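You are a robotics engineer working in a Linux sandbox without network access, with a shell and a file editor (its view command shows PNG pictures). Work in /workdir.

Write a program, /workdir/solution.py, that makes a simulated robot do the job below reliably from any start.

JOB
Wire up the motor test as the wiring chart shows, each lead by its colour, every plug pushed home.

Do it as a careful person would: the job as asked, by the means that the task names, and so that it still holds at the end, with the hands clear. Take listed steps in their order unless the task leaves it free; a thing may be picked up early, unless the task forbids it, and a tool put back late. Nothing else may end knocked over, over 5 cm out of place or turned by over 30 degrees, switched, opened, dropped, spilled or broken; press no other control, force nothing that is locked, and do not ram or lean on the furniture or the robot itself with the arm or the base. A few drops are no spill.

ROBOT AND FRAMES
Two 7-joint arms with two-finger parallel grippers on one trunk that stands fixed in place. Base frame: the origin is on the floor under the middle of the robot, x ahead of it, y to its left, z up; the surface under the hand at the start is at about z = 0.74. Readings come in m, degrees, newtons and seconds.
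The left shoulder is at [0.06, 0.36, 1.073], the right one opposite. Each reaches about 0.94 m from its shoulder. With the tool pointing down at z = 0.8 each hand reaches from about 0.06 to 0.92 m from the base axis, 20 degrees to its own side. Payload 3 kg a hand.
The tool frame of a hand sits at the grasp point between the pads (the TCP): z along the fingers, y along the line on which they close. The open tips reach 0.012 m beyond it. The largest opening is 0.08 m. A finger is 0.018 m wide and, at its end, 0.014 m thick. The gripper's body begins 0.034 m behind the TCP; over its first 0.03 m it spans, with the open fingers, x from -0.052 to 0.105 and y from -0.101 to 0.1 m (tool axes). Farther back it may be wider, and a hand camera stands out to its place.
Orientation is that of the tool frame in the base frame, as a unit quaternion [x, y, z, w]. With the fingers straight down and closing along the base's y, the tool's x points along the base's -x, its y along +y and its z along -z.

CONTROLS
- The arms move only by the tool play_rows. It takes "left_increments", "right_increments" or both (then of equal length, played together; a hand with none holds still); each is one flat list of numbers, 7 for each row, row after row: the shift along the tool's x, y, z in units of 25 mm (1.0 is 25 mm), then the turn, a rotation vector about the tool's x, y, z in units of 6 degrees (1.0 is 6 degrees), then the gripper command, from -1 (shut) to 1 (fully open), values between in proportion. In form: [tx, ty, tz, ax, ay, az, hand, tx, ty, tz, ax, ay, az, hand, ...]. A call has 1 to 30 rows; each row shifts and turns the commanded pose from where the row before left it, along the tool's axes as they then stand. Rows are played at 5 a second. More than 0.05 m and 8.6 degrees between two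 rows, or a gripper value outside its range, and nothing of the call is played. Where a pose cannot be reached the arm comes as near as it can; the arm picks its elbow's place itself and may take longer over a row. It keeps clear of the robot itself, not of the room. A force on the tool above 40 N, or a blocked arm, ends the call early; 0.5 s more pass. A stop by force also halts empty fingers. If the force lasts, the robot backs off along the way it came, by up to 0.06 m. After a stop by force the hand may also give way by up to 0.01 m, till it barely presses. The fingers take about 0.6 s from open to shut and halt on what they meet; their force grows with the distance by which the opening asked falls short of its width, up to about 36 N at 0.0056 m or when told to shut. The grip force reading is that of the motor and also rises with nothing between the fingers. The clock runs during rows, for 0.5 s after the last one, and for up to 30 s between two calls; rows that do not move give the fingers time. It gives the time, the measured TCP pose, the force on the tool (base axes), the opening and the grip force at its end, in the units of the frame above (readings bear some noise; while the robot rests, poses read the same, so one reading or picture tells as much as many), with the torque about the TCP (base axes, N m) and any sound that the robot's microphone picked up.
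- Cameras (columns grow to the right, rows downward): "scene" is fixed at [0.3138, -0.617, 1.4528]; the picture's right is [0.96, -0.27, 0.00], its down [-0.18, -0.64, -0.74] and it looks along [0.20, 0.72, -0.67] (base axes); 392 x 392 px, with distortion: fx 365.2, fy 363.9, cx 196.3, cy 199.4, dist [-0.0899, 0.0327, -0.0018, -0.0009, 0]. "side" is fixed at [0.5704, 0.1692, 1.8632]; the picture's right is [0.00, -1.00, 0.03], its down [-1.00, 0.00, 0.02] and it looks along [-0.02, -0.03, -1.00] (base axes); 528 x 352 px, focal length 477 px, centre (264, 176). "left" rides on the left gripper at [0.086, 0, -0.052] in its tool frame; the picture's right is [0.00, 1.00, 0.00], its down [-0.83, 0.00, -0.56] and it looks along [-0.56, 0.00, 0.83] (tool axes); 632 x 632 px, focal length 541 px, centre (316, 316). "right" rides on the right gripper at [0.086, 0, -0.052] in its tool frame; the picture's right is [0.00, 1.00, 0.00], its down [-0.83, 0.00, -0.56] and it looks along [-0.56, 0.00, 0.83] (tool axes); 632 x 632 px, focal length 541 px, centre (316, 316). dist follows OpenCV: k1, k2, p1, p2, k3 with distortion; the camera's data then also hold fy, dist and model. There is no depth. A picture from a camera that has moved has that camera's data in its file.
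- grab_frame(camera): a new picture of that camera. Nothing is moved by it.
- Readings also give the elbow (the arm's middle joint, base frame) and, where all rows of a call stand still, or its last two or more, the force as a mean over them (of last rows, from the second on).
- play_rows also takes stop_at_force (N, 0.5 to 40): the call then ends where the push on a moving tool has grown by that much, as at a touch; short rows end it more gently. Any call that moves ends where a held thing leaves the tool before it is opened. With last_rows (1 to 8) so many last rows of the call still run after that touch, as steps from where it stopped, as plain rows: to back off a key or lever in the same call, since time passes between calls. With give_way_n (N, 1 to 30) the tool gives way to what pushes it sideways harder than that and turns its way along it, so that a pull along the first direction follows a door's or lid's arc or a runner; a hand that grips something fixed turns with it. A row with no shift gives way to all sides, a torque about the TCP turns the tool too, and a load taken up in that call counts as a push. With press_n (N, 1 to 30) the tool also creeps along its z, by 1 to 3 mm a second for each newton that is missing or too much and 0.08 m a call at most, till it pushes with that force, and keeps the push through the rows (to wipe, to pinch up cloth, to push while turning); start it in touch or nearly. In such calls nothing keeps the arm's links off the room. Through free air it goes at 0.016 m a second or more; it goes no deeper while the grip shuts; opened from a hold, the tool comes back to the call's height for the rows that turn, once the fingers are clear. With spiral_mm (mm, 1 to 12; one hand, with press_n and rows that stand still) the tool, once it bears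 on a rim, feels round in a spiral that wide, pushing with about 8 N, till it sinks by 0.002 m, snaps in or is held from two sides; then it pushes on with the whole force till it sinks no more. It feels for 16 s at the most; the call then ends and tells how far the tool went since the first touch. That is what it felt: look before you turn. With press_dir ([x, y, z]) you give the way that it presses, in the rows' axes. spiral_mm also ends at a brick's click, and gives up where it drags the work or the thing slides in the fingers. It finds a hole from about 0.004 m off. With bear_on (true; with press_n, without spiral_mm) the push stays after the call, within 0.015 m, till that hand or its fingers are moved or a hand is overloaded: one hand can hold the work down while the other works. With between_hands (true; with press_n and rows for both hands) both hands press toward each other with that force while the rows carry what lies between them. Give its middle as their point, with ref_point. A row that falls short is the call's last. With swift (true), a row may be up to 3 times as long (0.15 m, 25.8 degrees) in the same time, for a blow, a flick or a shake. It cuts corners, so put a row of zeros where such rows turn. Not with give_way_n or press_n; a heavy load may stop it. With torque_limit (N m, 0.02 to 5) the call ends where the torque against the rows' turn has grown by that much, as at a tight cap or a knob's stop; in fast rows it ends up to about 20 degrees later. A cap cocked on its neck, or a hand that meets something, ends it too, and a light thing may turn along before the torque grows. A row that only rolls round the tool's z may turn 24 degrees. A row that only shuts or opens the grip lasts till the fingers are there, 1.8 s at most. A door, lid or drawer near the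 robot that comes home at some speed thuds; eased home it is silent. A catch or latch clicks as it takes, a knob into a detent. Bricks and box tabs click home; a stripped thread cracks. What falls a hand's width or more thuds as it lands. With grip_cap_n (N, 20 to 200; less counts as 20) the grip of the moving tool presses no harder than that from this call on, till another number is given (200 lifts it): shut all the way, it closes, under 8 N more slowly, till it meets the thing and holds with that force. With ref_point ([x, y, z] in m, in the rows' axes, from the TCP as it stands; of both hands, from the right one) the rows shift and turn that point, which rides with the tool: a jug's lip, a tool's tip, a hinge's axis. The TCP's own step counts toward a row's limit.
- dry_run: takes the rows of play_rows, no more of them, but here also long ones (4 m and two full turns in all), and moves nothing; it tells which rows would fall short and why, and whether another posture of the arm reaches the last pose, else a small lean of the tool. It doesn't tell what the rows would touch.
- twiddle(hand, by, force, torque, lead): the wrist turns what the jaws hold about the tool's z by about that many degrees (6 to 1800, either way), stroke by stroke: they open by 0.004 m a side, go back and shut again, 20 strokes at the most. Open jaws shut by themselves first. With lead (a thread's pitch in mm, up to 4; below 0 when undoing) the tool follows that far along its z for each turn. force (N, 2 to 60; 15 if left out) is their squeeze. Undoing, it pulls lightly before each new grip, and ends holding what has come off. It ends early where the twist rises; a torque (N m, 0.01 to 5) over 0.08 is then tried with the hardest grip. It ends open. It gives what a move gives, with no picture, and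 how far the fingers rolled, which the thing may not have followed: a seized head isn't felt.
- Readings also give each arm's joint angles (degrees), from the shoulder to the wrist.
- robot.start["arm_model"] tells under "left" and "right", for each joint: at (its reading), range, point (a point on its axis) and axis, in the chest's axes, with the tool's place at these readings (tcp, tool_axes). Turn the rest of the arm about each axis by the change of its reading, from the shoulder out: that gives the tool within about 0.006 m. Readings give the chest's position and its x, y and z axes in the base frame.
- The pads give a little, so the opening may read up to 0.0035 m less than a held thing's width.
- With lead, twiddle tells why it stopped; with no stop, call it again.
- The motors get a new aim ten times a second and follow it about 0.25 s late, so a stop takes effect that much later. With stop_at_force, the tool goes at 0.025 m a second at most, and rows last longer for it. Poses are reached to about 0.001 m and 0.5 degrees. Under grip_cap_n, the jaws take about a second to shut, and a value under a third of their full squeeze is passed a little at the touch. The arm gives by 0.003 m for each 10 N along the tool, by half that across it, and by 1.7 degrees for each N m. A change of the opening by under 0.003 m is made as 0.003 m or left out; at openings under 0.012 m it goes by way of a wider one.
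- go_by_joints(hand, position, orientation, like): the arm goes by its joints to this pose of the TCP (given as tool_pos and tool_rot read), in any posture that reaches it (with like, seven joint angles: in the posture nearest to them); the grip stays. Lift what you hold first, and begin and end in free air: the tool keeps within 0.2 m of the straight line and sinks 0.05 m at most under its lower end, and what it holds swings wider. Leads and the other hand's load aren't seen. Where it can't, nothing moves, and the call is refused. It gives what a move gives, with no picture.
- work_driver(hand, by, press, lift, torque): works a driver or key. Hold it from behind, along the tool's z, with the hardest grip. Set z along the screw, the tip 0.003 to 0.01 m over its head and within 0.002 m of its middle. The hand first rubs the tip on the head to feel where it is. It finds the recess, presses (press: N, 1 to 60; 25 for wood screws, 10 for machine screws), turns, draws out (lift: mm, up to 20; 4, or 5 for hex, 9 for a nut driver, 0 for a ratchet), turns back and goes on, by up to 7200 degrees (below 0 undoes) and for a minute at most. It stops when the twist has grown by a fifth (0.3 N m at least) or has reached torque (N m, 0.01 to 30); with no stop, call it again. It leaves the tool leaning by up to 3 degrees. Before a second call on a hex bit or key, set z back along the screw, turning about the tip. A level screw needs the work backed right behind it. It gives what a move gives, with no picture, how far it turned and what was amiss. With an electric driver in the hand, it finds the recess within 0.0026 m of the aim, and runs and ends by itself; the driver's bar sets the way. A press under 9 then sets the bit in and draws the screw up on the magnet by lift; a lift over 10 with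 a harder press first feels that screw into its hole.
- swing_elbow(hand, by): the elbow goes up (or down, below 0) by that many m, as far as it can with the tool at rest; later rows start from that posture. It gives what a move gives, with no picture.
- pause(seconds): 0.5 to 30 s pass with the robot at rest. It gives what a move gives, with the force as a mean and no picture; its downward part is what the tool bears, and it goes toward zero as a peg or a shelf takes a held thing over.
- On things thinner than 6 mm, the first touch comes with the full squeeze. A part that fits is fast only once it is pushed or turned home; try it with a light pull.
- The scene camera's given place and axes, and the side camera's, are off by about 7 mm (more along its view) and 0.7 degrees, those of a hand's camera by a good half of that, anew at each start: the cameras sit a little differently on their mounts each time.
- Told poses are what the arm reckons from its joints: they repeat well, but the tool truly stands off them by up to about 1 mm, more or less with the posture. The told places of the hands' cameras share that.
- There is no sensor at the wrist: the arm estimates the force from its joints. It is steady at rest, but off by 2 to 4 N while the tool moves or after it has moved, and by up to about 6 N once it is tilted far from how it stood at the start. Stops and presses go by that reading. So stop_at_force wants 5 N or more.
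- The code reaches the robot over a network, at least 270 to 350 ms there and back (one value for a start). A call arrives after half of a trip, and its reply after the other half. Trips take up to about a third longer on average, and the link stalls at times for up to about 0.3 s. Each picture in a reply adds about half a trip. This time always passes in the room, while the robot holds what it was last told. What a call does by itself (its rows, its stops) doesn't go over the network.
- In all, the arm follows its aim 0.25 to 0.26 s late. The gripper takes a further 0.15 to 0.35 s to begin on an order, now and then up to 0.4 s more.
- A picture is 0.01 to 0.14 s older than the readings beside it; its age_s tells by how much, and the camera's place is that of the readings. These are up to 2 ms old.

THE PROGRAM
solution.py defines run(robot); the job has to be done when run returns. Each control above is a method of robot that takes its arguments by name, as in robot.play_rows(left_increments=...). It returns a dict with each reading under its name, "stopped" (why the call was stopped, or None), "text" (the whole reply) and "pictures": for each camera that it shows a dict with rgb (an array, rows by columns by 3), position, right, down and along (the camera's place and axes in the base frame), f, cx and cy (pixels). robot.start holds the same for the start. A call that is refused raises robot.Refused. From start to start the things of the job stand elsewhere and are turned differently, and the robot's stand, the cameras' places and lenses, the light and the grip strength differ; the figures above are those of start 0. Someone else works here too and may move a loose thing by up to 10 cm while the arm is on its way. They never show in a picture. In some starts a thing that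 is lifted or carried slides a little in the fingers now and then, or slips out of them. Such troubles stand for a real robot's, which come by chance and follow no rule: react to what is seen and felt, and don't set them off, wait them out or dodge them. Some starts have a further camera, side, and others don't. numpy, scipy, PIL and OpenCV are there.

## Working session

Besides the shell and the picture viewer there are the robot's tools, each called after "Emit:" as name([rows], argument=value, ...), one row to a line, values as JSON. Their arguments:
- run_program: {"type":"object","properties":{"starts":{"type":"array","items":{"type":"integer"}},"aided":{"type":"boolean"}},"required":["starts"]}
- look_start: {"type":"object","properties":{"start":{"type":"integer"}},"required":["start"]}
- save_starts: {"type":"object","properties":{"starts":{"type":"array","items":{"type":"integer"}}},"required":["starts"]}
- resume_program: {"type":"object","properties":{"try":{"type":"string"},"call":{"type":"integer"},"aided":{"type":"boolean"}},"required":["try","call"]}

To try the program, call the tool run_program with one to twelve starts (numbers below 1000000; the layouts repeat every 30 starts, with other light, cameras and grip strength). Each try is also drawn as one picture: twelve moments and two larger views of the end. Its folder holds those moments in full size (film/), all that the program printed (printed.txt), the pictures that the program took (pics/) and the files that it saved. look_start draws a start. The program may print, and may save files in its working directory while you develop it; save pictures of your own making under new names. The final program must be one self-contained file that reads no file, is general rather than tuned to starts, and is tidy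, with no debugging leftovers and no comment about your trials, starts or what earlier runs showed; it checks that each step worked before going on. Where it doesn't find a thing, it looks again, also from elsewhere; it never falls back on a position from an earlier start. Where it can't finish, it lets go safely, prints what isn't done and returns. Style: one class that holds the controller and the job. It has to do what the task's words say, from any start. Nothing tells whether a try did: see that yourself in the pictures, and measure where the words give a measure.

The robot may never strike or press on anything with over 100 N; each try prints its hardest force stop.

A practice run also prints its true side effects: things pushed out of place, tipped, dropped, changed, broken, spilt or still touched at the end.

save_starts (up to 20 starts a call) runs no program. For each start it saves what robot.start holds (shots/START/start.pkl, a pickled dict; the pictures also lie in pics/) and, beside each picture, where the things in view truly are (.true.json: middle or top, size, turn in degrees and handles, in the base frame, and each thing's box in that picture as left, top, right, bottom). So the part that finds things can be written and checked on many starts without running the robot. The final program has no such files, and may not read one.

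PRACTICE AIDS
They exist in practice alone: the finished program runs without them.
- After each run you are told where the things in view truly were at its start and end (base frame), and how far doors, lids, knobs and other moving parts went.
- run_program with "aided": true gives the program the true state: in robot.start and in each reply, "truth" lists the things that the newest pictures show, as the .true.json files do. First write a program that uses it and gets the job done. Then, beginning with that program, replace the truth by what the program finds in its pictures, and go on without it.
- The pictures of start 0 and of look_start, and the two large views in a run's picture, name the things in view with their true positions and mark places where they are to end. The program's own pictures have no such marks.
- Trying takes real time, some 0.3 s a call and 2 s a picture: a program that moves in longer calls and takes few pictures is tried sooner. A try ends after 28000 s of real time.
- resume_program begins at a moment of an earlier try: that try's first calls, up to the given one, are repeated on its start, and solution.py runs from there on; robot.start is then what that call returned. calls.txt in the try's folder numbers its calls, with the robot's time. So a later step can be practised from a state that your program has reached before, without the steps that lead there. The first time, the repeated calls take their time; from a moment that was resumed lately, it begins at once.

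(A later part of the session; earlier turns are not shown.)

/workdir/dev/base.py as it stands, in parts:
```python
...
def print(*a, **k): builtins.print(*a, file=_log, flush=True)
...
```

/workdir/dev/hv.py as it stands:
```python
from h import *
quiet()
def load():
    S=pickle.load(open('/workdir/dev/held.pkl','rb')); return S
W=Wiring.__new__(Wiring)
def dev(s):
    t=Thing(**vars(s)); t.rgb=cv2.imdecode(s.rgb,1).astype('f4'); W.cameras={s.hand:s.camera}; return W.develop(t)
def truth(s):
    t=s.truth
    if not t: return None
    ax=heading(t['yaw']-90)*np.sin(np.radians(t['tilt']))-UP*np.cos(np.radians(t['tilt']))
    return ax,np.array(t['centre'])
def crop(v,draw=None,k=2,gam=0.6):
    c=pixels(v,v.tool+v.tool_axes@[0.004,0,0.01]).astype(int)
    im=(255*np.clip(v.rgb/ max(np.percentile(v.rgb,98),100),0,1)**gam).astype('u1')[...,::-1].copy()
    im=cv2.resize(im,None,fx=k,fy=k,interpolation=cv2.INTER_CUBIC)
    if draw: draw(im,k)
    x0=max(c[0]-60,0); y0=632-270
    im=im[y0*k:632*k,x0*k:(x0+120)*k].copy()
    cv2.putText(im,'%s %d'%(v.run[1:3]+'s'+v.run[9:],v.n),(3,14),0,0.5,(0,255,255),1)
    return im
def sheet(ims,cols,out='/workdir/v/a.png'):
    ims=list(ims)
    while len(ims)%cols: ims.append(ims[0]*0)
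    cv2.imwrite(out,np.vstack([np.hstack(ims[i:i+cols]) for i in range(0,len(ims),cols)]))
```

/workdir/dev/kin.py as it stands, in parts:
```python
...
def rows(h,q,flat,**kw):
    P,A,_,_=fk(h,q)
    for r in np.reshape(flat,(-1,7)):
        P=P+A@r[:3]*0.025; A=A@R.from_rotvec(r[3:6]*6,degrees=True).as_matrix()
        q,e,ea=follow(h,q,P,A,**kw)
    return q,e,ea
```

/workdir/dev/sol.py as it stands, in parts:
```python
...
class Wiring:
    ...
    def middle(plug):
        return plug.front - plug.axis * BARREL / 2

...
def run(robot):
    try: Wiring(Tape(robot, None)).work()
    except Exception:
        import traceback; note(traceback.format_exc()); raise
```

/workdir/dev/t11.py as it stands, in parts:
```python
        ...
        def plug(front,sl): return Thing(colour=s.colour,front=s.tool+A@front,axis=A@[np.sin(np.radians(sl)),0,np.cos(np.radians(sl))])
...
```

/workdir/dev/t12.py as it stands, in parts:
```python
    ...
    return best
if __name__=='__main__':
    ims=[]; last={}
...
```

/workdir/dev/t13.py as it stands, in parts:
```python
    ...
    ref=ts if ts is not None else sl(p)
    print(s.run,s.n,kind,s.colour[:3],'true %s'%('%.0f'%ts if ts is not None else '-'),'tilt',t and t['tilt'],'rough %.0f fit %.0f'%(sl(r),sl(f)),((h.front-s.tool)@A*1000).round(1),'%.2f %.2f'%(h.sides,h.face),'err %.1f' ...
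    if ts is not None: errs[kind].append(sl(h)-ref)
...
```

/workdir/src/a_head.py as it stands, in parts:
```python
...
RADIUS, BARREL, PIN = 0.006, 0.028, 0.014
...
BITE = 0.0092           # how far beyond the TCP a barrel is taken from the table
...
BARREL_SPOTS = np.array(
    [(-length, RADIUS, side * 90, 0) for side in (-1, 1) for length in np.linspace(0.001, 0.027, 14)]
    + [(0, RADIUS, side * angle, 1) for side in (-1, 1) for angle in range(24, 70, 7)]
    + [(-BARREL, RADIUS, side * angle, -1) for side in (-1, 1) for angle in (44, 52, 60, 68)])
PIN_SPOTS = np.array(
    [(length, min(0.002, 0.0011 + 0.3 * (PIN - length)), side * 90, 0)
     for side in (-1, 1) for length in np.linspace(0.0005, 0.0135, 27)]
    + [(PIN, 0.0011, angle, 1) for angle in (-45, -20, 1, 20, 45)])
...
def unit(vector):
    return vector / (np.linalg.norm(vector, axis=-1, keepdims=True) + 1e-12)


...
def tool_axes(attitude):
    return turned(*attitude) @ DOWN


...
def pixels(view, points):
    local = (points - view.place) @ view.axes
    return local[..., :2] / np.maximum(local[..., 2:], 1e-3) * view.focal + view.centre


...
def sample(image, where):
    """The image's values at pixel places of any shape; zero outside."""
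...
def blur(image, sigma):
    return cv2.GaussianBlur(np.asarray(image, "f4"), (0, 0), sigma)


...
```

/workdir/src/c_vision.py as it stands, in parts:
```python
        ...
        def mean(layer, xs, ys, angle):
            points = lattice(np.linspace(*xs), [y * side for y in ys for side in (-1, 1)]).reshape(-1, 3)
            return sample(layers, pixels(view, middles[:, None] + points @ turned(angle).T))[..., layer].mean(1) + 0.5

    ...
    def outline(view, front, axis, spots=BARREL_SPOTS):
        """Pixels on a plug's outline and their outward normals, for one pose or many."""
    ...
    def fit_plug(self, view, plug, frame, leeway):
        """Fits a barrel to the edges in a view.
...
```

View /workdir/v/a.png

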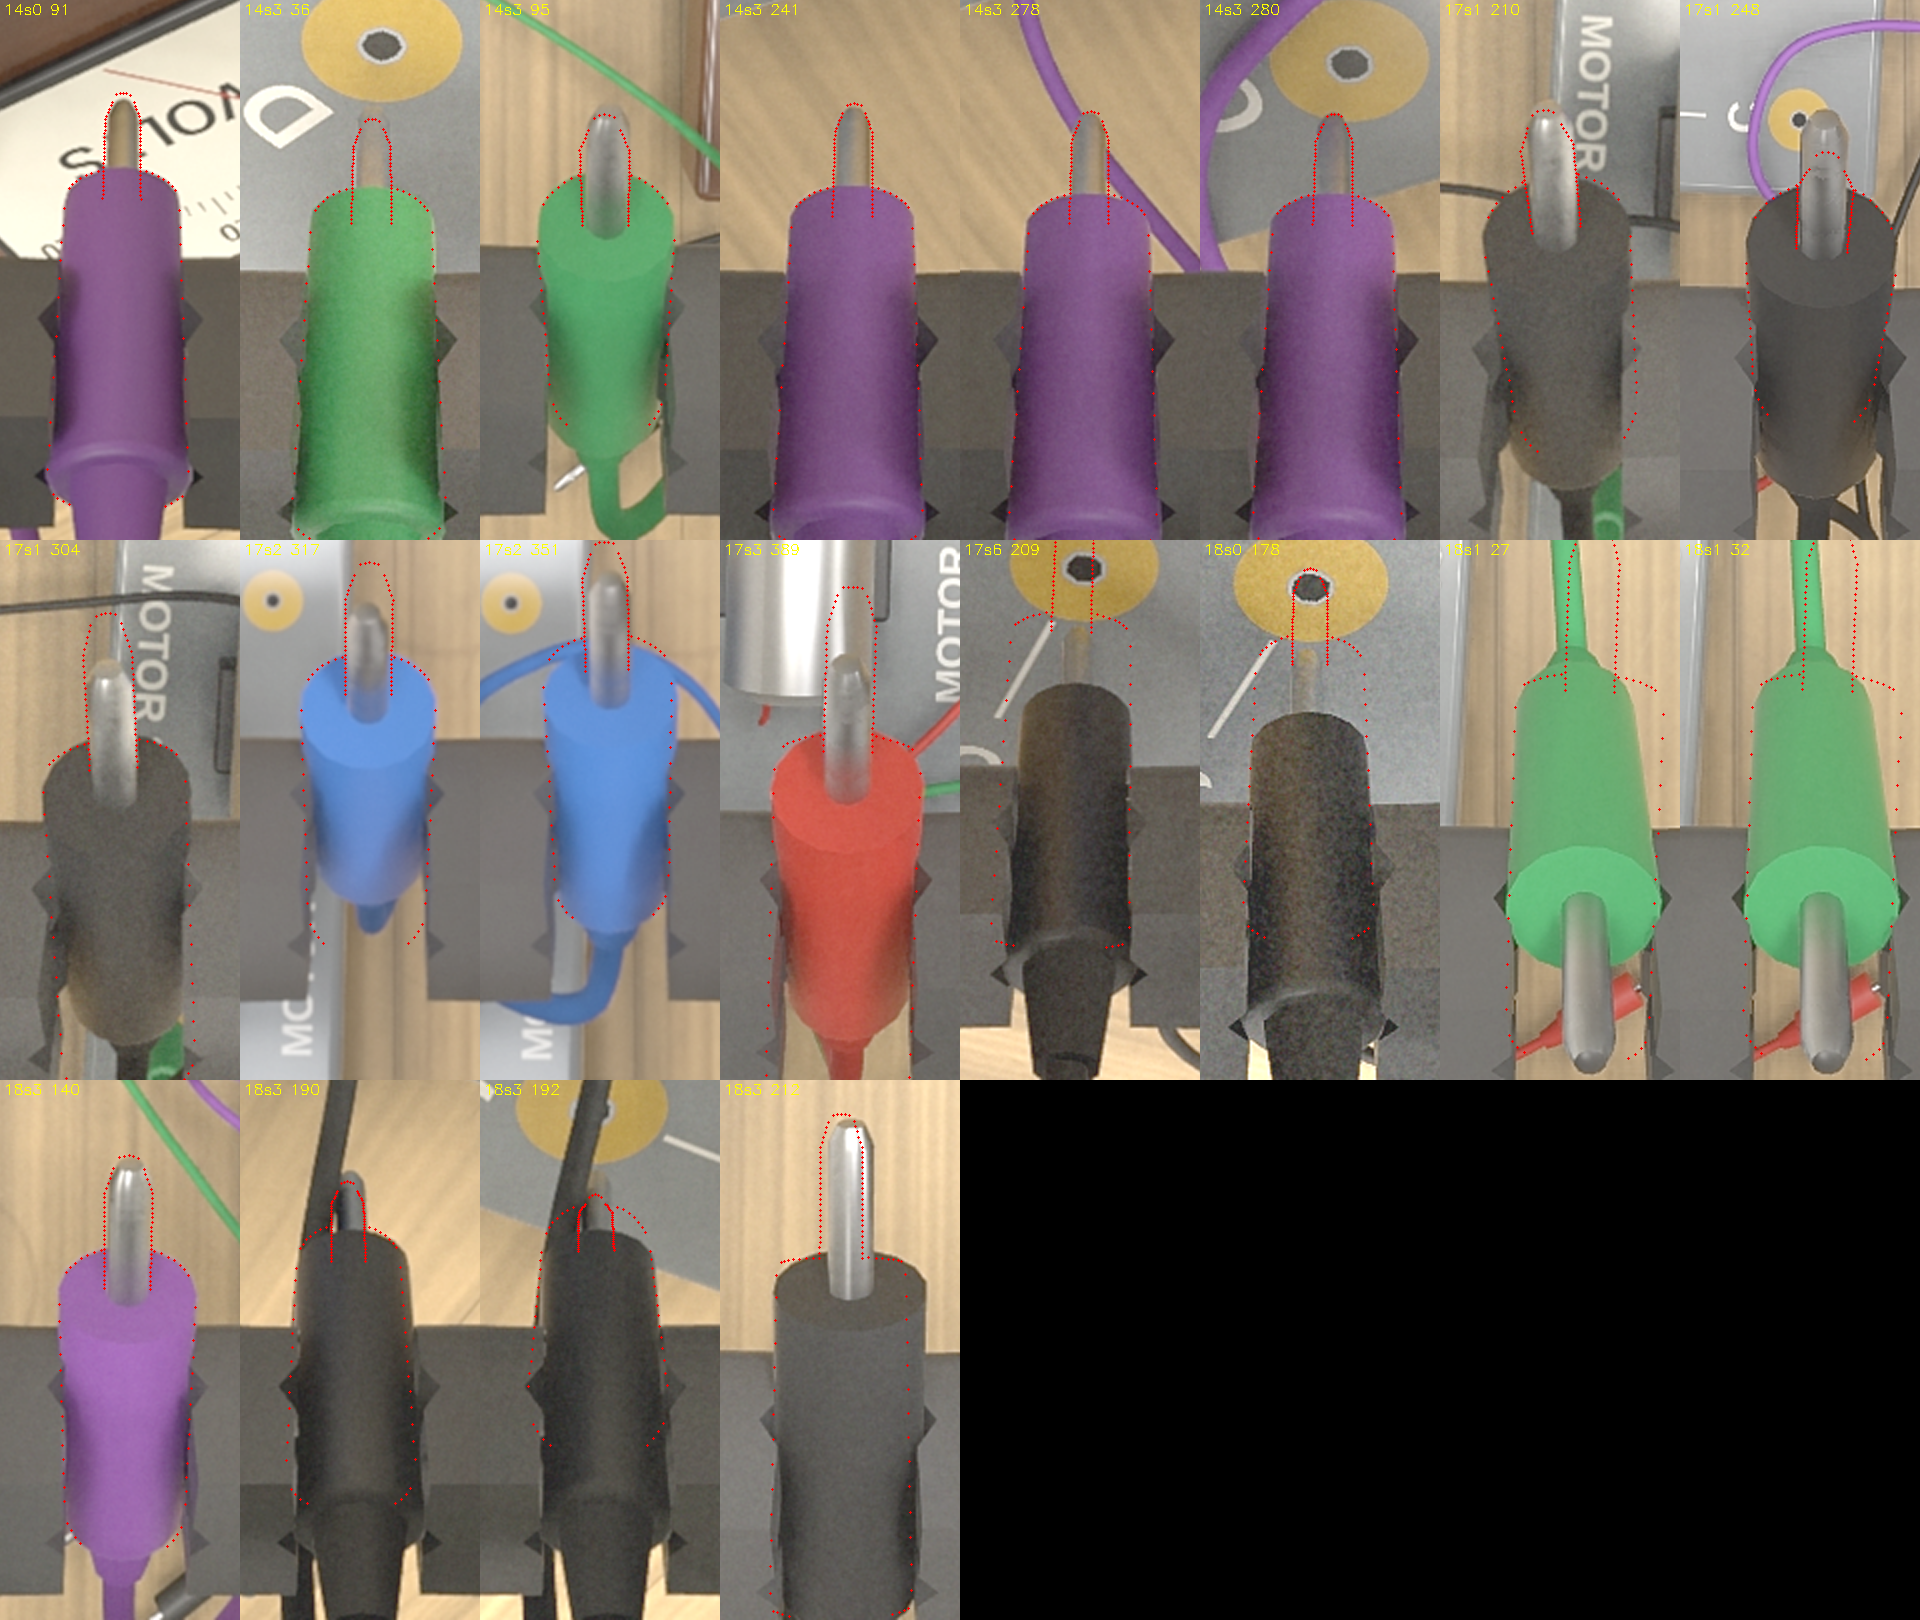

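```bash
cd /workdir/dev; python3 - <<'E'
from hv import *
S=load(); rows=[]; rows2=[]; last={}
for s in S:
    A=s.tool_axes; t=s.truth
    ht=np.degrees(np.arctan2(A[2,0],-A[2,2]))
    if not t: continue
    c=((np.array(t['centre'])-s.tool)@A*1000).round(1)
    if abs(s.slant)>45: rows.append((s.run[2:],round(s.width*1000,1),round(t['tilt']-ht),c[0],c[2]))
    elif ht>60: last[s.run]=(round(t['tilt']-ht),c[0])
    elif s.width<0.013 and abs(ht)<12: rows2.append((s.run[2:],round(s.width*1000,1),last.get(s.run),t['tilt'],round(ht),c[0]))
from itertools import groupby
for k,g in groupby(rows,lambda r:r[0]): print(k,' '.join('%.1f:%d(%.0f,%.0f)'%r[1:] for r in g))
print()
for k,g in groupby(rows2,lambda r:r[0]): print(k,' '.join('%.1f:%s>%d/%d(%.0f)'%(r[1],r[2] and r[2][0],r[3],r[4],r[5]) for r in list(g)[::2]))
E
```

```text
4_start0 10.6:98(3,9) 10.6:90(3,9)
4_start3 10.3:90(4,9) 10.3:91(3,8) 10.3:90(2,8) 10.3:92(2,8)
4_start6 10.6:90(4,9) 10.6:90(4,9) 10.6:89(3,9) 10.4:90(6,9) 10.6:90(3,9)
7_start1 10.7:89(4,9) 10.7:90(5,9) 10.4:89(4,9) 10.4:90(4,9) 10.4:90(2,9) 10.7:90(4,10) 10.7:89(4,10) 10.7:90(5,9)
7_start2 10.6:89(7,11) 10.6:94(7,9) 10.4:90(2,9) 10.6:72(6,5) 10.4:90(3,9) 10.6:91(3,9) 10.6:100(3,10) 10.4:91(3,9) 10.4:90(4,9) 10.6:87(4,8) 10.4:90(3,9)
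7_start3 10.6:90(4,9) 10.6:91(5,9) 11.0:74(4,6) 10.3:90(2,9) 10.6:77(5,6) 10.6:91(5,7) 10.6:90(2,9)
7_start6 10.6:90(3,9) 10.6:90(4,9) 10.6:90(8,7) 10.7:89(4,8) 10.4:90(5,8) 10.6:90(4,8) 10.6:91(4,9) 11.0:72(7,5) 10.6:90(4,9) 10.4:90(4,8) 10.4:89(3,9) 10.4:90(4,8)
8_start0 10.2:90(5,9) 10.6:90(3,9) 10.6:89(5,8) 10.9:79(6,7) 10.6:90(4,9) 10.6:91(6,8) 10.6:89(3,10) 10.6:90(4,9) 10.6:89(4,8) 10.6:90(4,9) 10.2:90(5,10)
8_start1 10.9:126(6,13) 10.9:126(7,13) 10.9:126(7,13) 10.7:90(2,7)
8_start3 10.3:91(4,8) 10.6:90(8,8) 10.3:90(3,8) 11.0:71(8,5) 10.3:90(7,10) 10.6:90(4,10) 10.3:91(3,9) 10.6:92(3,8) 10.6:89(4,9) 10.3:90(3,9) 10.6:90(4,9)
8_start7 10.4:92(3,8) 10.6:90(4,8)

4_start0 11.2:0>3/1(-0) 11.2:3>3/-2(1)
4_start3 11.0:4>7/0(-1) 11.0:3>7/0(-2) 11.0:1>2/0(2) 11.0:1>3/1(1)
4_start6 11.1:0>3/2(1) 11.3:-1>1/1(0)
7_start1 11.2:0>1/0(2)
7_start6 11.2:0>1/0(2) 10.6:0>0/0(-1)
8_start0 11.2:-1>0/0(0) 11.2:-1>1/0(1) 10.9:0>0/0(-0) 11.2:-10>9/0(2) 11.2:-1>0/0(-0) 11.2:0>0/0(0) 10.9:0>1/0(1) 11.2:0>1/0(1) 11.2:0>1/0(0) 10.6:-1>0/0(0) 11.2:0>0/0(-0) 10.6:-1>0/0(0)
8_start1 11.2:-4>3/0(2)
8_start3 11.0:1>1/0(2) 11.0:0>1/0(1) 10.6:-1>0/0(0) 10.6:-19>18/0(4) 11.0:0>0/0(1) 11.0:1>1/0(2) 10.6:-1>1/0(1) 11.0:1>1/0(1) 11.0:0>2/0(2) 10.6:1>1/0(1) 11.0:0>2/0(1)
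8_start7 11.0:0>1/0(1) 11.2:0>0/0(2)
```

```bash
cd /workdir/dev; cat > t14.py <<'E'
from hv import *
import time
S=load()
SPOTS=np.vstack([BARREL_SPOTS,PIN_SPOTS[::1]])
P=dict(sides=1.0,face=1.2,back=0.8,shaft=0.08,tip=0.5,tau=0.45,turn=0.012,shift=30,neck=0.3,sat=1.0)
def edge_maps(view,colour):
    root=np.sqrt(blur(view.rgb,1.0)).astype('f4')
    like=blur(-1.5*view.tones[...,2] if colour=='black' else W.share(view,colour),1.5)
    def grad(im): return cv2.Sobel(im,cv2.CV_32F,1,0)/8,cv2.Sobel(im,cv2.CV_32F,0,1)/8
    (gx,gy),(lx,ly)=grad(root),grad(like)
    plain,own=[],[]
    for k in range(16):
        c,s=np.cos(k*np.pi/8),np.sin(k*np.pi/8)
        n=np.linalg.norm(gx*c+gy*s,axis=2)-0.7*np.linalg.norm(gy*c-gx*s,axis=2)
        n=np.maximum(n,0); n=n/(n+0.25*P['sat'])*1.25
        plain.append(n); own.append(n*np.clip(-(lx*c+ly*s)/0.04,0,1))
    return np.array([own,plain],'f4')
def sight(view,plug,rng=np.random.default_rng(0)):
    side=view.tool_axes[:,1]
    maps=edge_maps(view,plug.colour)
    wide=np.array([[cv2.dilate(m,np.ones((5,5))) for m in mm] for mm in maps])
    share=blur(W.share(view,plug.colour),2)-0.5
    mid=W.middle(plug); los=unit(mid-view.place); frame=np.array([np.cross(side,los),los,side])
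    pin=(SPOTS[:,1]<0.003); end=SPOTS[:,3]
    def posed(x):
        axes=Rotation.from_rotvec(x[:,3:]*side,degrees=True).apply(plug.axis)
        return mid+x[:,:3]@frame/1000+axes*BARREL/2,axes
    def score(x,maps,parts=False):
        fronts,axes=posed(x)
        where,normal=W.outline(view,fronts,axes,SPOTS)
        k=np.round(np.arctan2(normal[...,1],normal[...,0])/(np.pi/8)).astype(int)%16
        u,v=np.clip(np.round(where),0,631).astype(int).transpose(2,0,1)
        e=maps[pin.astype(int),k,v,u]
        eye=view.place-fronts; ahead=(eye*axes).sum(1,keepdims=True); apart=np.linalg.norm(eye-ahead*axes,axis=1,keepdims=True)
        shown=SPOTS[:,0]>-RADIUS*ahead/apart+0.0005
        l,r=np.split(((e-P['tau'])*shown)[:,pin&(end==0)],2,1)
        shaft=((l+r)/4+np.minimum(l,r)/2).sum(1)*(apart/np.linalg.norm(eye,axis=1,keepdims=True))[:,0]
        neck,pn=(sample(share,pixels(view,fronts+axes*length)) for length in (-0.04,0.01))
        f=dict(sides=e[:,~pin&(end==0)].mean(1),face=e[:,~pin&(end==1)].mean(1),back=e[:,end==-1].mean(1),shaft=shaft*2,tip=(e*shown)[:,pin&(end==1)].mean(1),neck=neck-pn,
               turn=-np.minimum(np.abs(x[:,3]),20+0.2*np.abs(x[:,3])),shift=-np.linalg.norm(x[:,:3],axis=1)/1000)
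        return f if parts else sum(P[k]*f[k] for k in f)
    x=np.stack(np.meshgrid(np.arange(-10,10.1,1),np.arange(-4,4.1,4),np.arange(-1.4,1.5,0.7),np.arange(-100,101,4)),-1).reshape(-1,4)
    sc=score(x,wide); res=[]
    for _ in range(4):
        b=x[sc.argmax()]; sc[(np.abs(x-b)<[2.5,9,9,10]).all(1)]=-9
        for sp in (1,0.6,0.35,0.2):
            c=b+rng.normal(size=(250,4))*[0.6,2,0.4,3]*sp; q=score(c,maps); b=c[np.argsort(q)[-8:]].mean(0)
        res.append((q.max(),b))
    q,b=max(res,key=lambda r:r[0]); f,a=posed(b[None])
    return Thing(colour=plug.colour,front=f[0],axis=a[0],score=q,parts={k:round(float(v[0]),2) for k,v in score(b[None],maps,True).items()})
def cases():
    last={}
    for s in S:
        A=s.tool_axes; t=s.truth
        ht=np.degrees(np.arctan2(A[2,0],-A[2,2]))
        kind='across' if abs(s.slant)>45 else 'regrip' if ht>60 else 'over'
        if kind=='regrip':
            last[s.run]=(t['tilt']-ht) if t else None; continue
        if kind=='over' and (s.width>0.013 or abs(ht)>12): continue
        ts=(t['tilt']-ht if kind=='across' else last.get(s.run)) if t else None
        if s.run=='018_start1' and s.n<40: ts=164
        yield s,kind,ts
if __name__=='__main__':
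  ims=[]; errs={'across':[],'over':[]}; t0=time.time()
  for s,kind,ts in cases():
    if len(sys.argv)>1 and s.colour!='black' and s.n%3 and not (ts and abs(ts-90)>5 and abs(ts)>5): continue
    v=dev(s); A=s.tool_axes; t=s.truth
    p=Thing(colour=s.colour,front=s.tool+A@([0.014,0,BITE] if kind=='across' else [0,0,0.022]),axis=A[:,0] if kind=='across' else A[:,2])
    sl=lambda f:np.degrees(np.arctan2(*(f.axis@A)[::2]))
    h=sight(v,p)
    ref=ts if ts is not None else sl(p)
    print(s.run,s.n,kind,s.colour[:3],'true %s'%('%.0f'%ts if ts is not None else '-'),((h.front-s.tool)@A*1000).round(1),'%.2f'%h.score,' '.join('%s %.2f'%kv for kv in list(h.parts.items())[:6]),'err %.1f'%(sl(h)-ref))
    if ts is not None: errs[kind].append(sl(h)-ref)
    if abs(sl(h)-ref)>4.5 or h.parts['face']<0.5:
        def draw(im,k):
            for c in W.outline(v,h.front,h.axis,SPOTS)[0]: cv2.circle(im,tuple((c*k+k/2).astype(int)),1,(0,0,255),-1)
        ims.append(crop(v,draw))
  sheet(ims[:16],8)
  for k,e in errs.items(): print('##',k,len(e),np.percentile(e,[0,5,25,50,75,95,100]).round(1),time.time()-t0)
E
python3 t14.py some > t14.txt; awk '$NF>4.5 || $NF<-4.5 || /##/ || /bla/' t14.txt
```

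```text
014_start0 120 over pur true - [-1.2  0.  22.9] 3.82 sides 0.68 face 1.04 back 0.82 shaft 9.21 tip 0.86 neck 0.50 err 4.6
017_start1 84 over gre true 0 [-3.3 -0.1 22.8] 2.65 sides 0.56 face 1.02 back 0.19 shaft 5.64 tip 0.45 neck 0.50 err -12.1
017_start1 210 across bla true 89 [ 9.4 -0.5 13.3] 3.41 sides 0.60 face 0.81 back 0.72 shaft 12.78 tip 0.62 neck 0.15 err -1.5
017_start1 248 across bla true 90 [11.4  1.6 11.5] 4.24 sides 0.72 face 1.10 back 0.84 shaft 13.75 tip 1.01 neck 0.07 err -0.1
017_start1 304 across bla true 90 [ 8.  -0.6 13. ] 3.41 sides 0.61 face 0.95 back 0.71 shaft 11.73 tip 0.60 neck 0.09 err -1.9
017_start2 174 across pur true - [10.2 -0.1 13.5] 3.85 sides 0.71 face 0.99 back 0.95 shaft 9.30 tip 0.61 neck 1.00 err -4.9
017_start2 211 across bla true 90 [ 9.   0.8 13.1] 4.52 sides 0.86 face 0.99 back 0.83 shaft 18.24 tip 1.05 neck 0.01 err -2.5
017_start2 235 across bla true 72 [11.7  0.2 13.8] 5.19 sides 0.93 face 1.10 back 1.07 shaft 21.69 tip 0.75 neck 0.97 err -6.5
017_start2 259 across bla true 90 [ 9.3  0.8 13.4] 4.48 sides 0.83 face 0.93 back 0.91 shaft 18.64 tip 1.04 neck 0.01 err -2.8
017_start3 245 across bla true 90 [11.4  0.1  9.1] 3.64 sides 0.57 face 1.06 back 0.63 shaft 11.17 tip 0.94 neck -0.03 err 0.8
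017_start3 280 across bla true 77 [12.  -0.5 11. ] 4.81 sides 0.80 face 0.83 back 0.97 shaft 22.48 tip 0.74 neck 0.97 err -0.9
017_start6 196 across bla true 90 [13.  -0.2 11.1] 4.65 sides 0.84 face 1.02 back 1.05 shaft 15.27 tip 0.94 neck 0.33 err -2.9
017_start6 209 over bla true -0 [-4.2 -1.1 24.6] 2.46 sides 0.63 face 1.04 back 0.66 shaft -2.06 tip 0.70 neck 0.19 err 3.9
017_start6 225 across bla true 89 [11.7 -0.1  9.6] 4.21 sides 0.81 face 1.12 back 0.98 shaft 10.75 tip 0.82 neck -0.01 err 0.1
017_start6 238 over bla true -1 [-3.6 -1.3 25.2] 3.04 sides 0.74 face 1.08 back 0.60 shaft 3.89 tip 0.87 neck -0.25 err 1.4
018_start0 164 across bla true 89 [10.2 -0.3 10.9] 3.66 sides 0.77 face 1.06 back 1.06 shaft 8.84 tip 0.31 neck 0.12 err -3.0
018_start0 176 over bla true -0 [-2.3 -1.  23.7] 3.98 sides 0.64 face 1.13 back 0.69 shaft 12.70 tip 0.85 neck 0.15 err 1.0
018_start0 178 over bla true -0 [-1.9 -1.  22.8] 2.54 sides 0.59 face 1.05 back 0.61 shaft -0.93 tip 0.71 neck -0.08 err 0.1
018_start0 220 across bla true 79 [12.  -0.4 10.3] 4.86 sides 0.91 face 1.12 back 1.02 shaft 16.21 tip 0.95 neck 0.67 err -1.4
018_start0 232 over bla true -10 [-2.7 -0.9 24.8] 3.40 sides 0.80 face 0.87 back 0.62 shaft 7.30 tip 1.08 neck 0.22 err 0.5
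018_start0 234 over bla true -10 [-3.8 -1.3 25.6] 3.44 sides 0.75 face 1.08 back 0.40 shaft 8.24 tip 0.92 neck 0.49 err 1.8
018_start0 298 across bla true 90 [ 9.4 -0.3 11.2] 3.82 sides 0.36 face 1.12 back 0.99 shaft 13.11 tip 0.85 neck -0.02 err -1.2
018_start0 310 over bla true -1 [-2.8 -1.5 22.8] 3.19 sides 0.53 face 0.62 back 0.66 shaft 10.92 tip 1.10 neck 0.14 err 0.6
018_start0 312 over bla true -1 [-1.4 -1.2 21. ] 3.10 sides 0.42 face 1.05 back 0.45 shaft 8.45 tip 0.53 neck 0.50 err -2.9
018_start3 178 across bla true 90 [ 9.7 -0.3 12. ] 3.69 sides 0.68 face 0.79 back 0.96 shaft 16.78 tip 0.14 neck 0.00 err -1.8
018_start3 190 over bla true -1 [ 0.6 -0.6 21.7] 2.12 sides 0.47 face 0.70 back 0.23 shaft 4.29 tip 0.79 neck -0.49 err 0.8
018_start3 192 over bla true -1 [-0.5 -0.6 23.2] 1.71 sides 0.57 face 0.77 back 0.43 shaft -2.30 tip 0.18 neck -0.47 err 1.1
018_start3 212 across bla true 71 [12.4  0.9 14. ] 4.29 sides 0.76 face 1.09 back 0.61 shaft 16.52 tip 0.99 neck 0.50 err -6.5
018_start3 224 over bla true -19 [-2.7  1.  25.5] 2.53 sides 0.56 face 1.10 back 0.93 shaft 0.73 tip 0.54 neck -0.39 err 1.2
018_start3 226 over bla true -19 [-3.3  1.1 25.3] 2.94 sides 0.62 face 1.08 back 0.94 shaft 2.66 tip 0.99 neck -0.33 err 1.0
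018_start3 286 across bla true 90 [12.3  0.6 14.4] 4.43 sides 0.81 face 1.10 back 0.71 shaft 16.36 tip 1.01 neck 0.16 err -2.6
018_start3 298 over bla true -0 [-1.4  1.4 23.7] 3.85 sides 0.75 face 1.06 back 0.60 shaft 10.24 tip 0.90 neck 0.21 err 1.4
018_start3 300 over bla true -0 [-2.3  0.8 24.5] 3.51 sides 0.83 face 1.03 back 0.58 shaft 9.27 tip 0.71 neck -0.03 err 2.9
018_start3 492 over yel true 1 [-1.3  0.1 24.9] 3.72 sides 0.70 face 1.11 back 0.44 shaft 15.04 tip 0.40 neck 0.50 err 6.6
## across 40 [-6.5 -3.8 -2.1 -0.9  0.1  0.9  1.3] 132.03781056404114
## over 34 [-12.1  -2.9   0.2   1.    1.4   3.2   6.6] 132.03813886642456
```

```bash
cd /workdir/dev; cat > t15.py <<'E'
from t14 import *
import t14
# radial edge offsets at the true pose family: slant=true, z fixed by groove
res={}
for s,kind,ts in cases():
    if kind!='across' or ts is None or abs(ts-90)>1.2: continue
    v=dev(s); A=s.tool_axes; t=s.truth
    c=(np.array(t['centre'])-s.tool)@A*1000
    root=np.sqrt(blur(v.rgb,0.8))
    p=Thing(colour=s.colour,front=s.tool+A@[s.front[0],s.front[1],0.0087],axis=A[:,0])
    side=A[:,1]; fr=np.column_stack([p.axis,side,np.cross(p.axis,side)])
    f=W.fit_plug(v,p,fr,(3,1.5,0.02,0.02,0.3))
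    out=[]
    off=np.arange(-5,5.1,0.25)
    def offs(spots):
        wh,n=W.outline(v,f.front,f.axis,spots)
        line=wh[:,None]+off[:,None]*n[:,None]
        con=np.linalg.norm(sample(root,line+0.7*n[:,None])-sample(root,line-0.7*n[:,None]),axis=2)
        return off[np.minimum(con,2).mean(0).argmax()]
    B=BARREL_SPOTS; Pn=PIN_SPOTS
    o=[(offs(B[(B[:,3]==0)&(B[:,0]>-0.006)&(B[:,2]>0)])+offs(B[(B[:,3]==0)&(B[:,0]>-0.006)&(B[:,2]<0)]))/2,offs(B[B[:,3]==1]),offs(B[B[:,3]==-1]),
       (offs(Pn[(Pn[:,3]==0)&(Pn[:,0]<0.01)&(Pn[:,2]>0)])+offs(Pn[(Pn[:,3]==0)&(Pn[:,0]<0.01)&(Pn[:,2]<0)]))/2,offs(Pn[Pn[:,3]==1])]
    fx=((f.front-s.tool)@A*1000)[0]
    res.setdefault(s.colour,[]).append(o+[fx-c[0],c[2]])
    res.setdefault(s.run+s.hand[0],[]).append(o+[fx-c[0],c[2]])
for k,r in sorted(res.items()): print(k,len(r),np.median(r,0).round(1),np.std(r,0).round(1))
E
python3 t15.py
```

```text
014_start0r 1 [ 0.2 -0.2 -1.8 -1.1 -3.   9.8  9. ] [0. 0. 0. 0. 0. 0. 0.]
014_start3l 2 [-0.2 -0.2 -0.8 -1.8 -1.5 11.   8.6] [0.1 0.  0.2 0.1 0.2 0.1 0.1]
014_start3r 1 [ 0.5 -0.2 -1.8 -0.8 -2.   9.8  8.1] [0. 0. 0. 0. 0. 0. 0.]
014_start6l 1 [ 0.  -0.2 -1.2  1.4 -1.8  9.5  9.3] [0. 0. 0. 0. 0. 0. 0.]
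014_start6r 4 [ 0.1 -0.2 -1.1 -1.5 -3.  10.3  8.9] [0.3 0.  0.5 0.6 0.7 0.5 0.3]
017_start1l 5 [-0.6 -0.2 -2.2 -1.5 -2.5 10.4  9.1] [0.5 0.4 1.  0.3 1.2 0.7 0.6]
017_start1r 3 [-0.5 -0.2 -1.  -1.5 -0.5  9.9  8.7] [0.4 0.2 0.5 0.1 0.2 0.4 0.1]
017_start2l 6 [-0.6 -0.2 -1.8 -1.2 -1.9 11.3  8.9] [0.5 0.6 0.9 0.1 1.6 0.8 0.3]
017_start3l 3 [ 0.   0.   0.5 -1.5 -1.5 10.2  9. ] [1.1 0.3 3.5 0.4 0.5 1.2 1.2]
017_start3r 2 [ 0.1 -0.2  1.8 -1.  -1.5  9.6  9. ] [0.2 0.  2.5 0.2 0.  0.  0. ]
017_start6l 7 [ 0.2 -0.2 -0.5 -1.1 -1.5  9.2  8.4] [0.6 0.3 1.1 0.2 2.5 0.7 0.6]
017_start6r 4 [ 0.4 -0.1 -2.1 -1.4 -1.4 10.   8.5] [0.1 0.1 0.6 0.3 0.9 0.2 0.3]
018_start0l 8 [ 0.6  0.   0.  -0.9 -1.1  8.3  9. ] [0.7 0.4 1.1 0.3 0.9 0.6 0.7]
018_start0r 2 [ 0.4 -0.2 -0.4 -1.  -1.   9.2  9.3] [0.1 0.  0.4 0.2 0.  0.1 0.2]
018_start1r 1 [ 1.4  0.2  1.2 -1.  -0.2  8.8  7.4] [0. 0. 0. 0. 0. 0. 0.]
018_start3l 5 [-0.6 -0.2 -1.2 -1.4 -1.8 10.4  8.9] [0.9 0.4 1.2 0.2 0.8 0.6 0.7]
018_start3r 4 [-0.1 -0.1  0.9 -1.2 -3.1 10.   9. ] [0.4 0.2 1.9 0.1 1.  0.4 0.3]
018_start7l 1 [ 0.6  0.  -0.2 -0.9 -2.   9.6  7.9] [0. 0. 0. 0. 0. 0. 0.]
black 12 [-0.5 -0.2 -1.1 -1.1 -1.5 10.   8.7] [0.8 0.5 1.2 0.3 0.9 1.3 0.5]
blue 11 [ 0.  -0.2 -0.8 -1.2 -3.  10.   8.8] [0.6 0.5 1.4 0.4 1.3 1.4 0.8]
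green 21 [ 0.2 -0.2 -1.  -1.4 -1.8  9.8  8.7] [0.7 0.1 1.5 0.7 0.9 0.7 0.5]
red 8 [ 0.2  0.  -1.1 -1.2 -1.2  9.5  8.9] [0.9 0.4 1.4 0.3 2.1 1.4 0.8]
yellow 8 [ 0.2 -0.1 -1.  -1.2 -1.4  9.7  9.1] [0.2 0.2 2.5 0.3 0.8 0.5 0.5]
```

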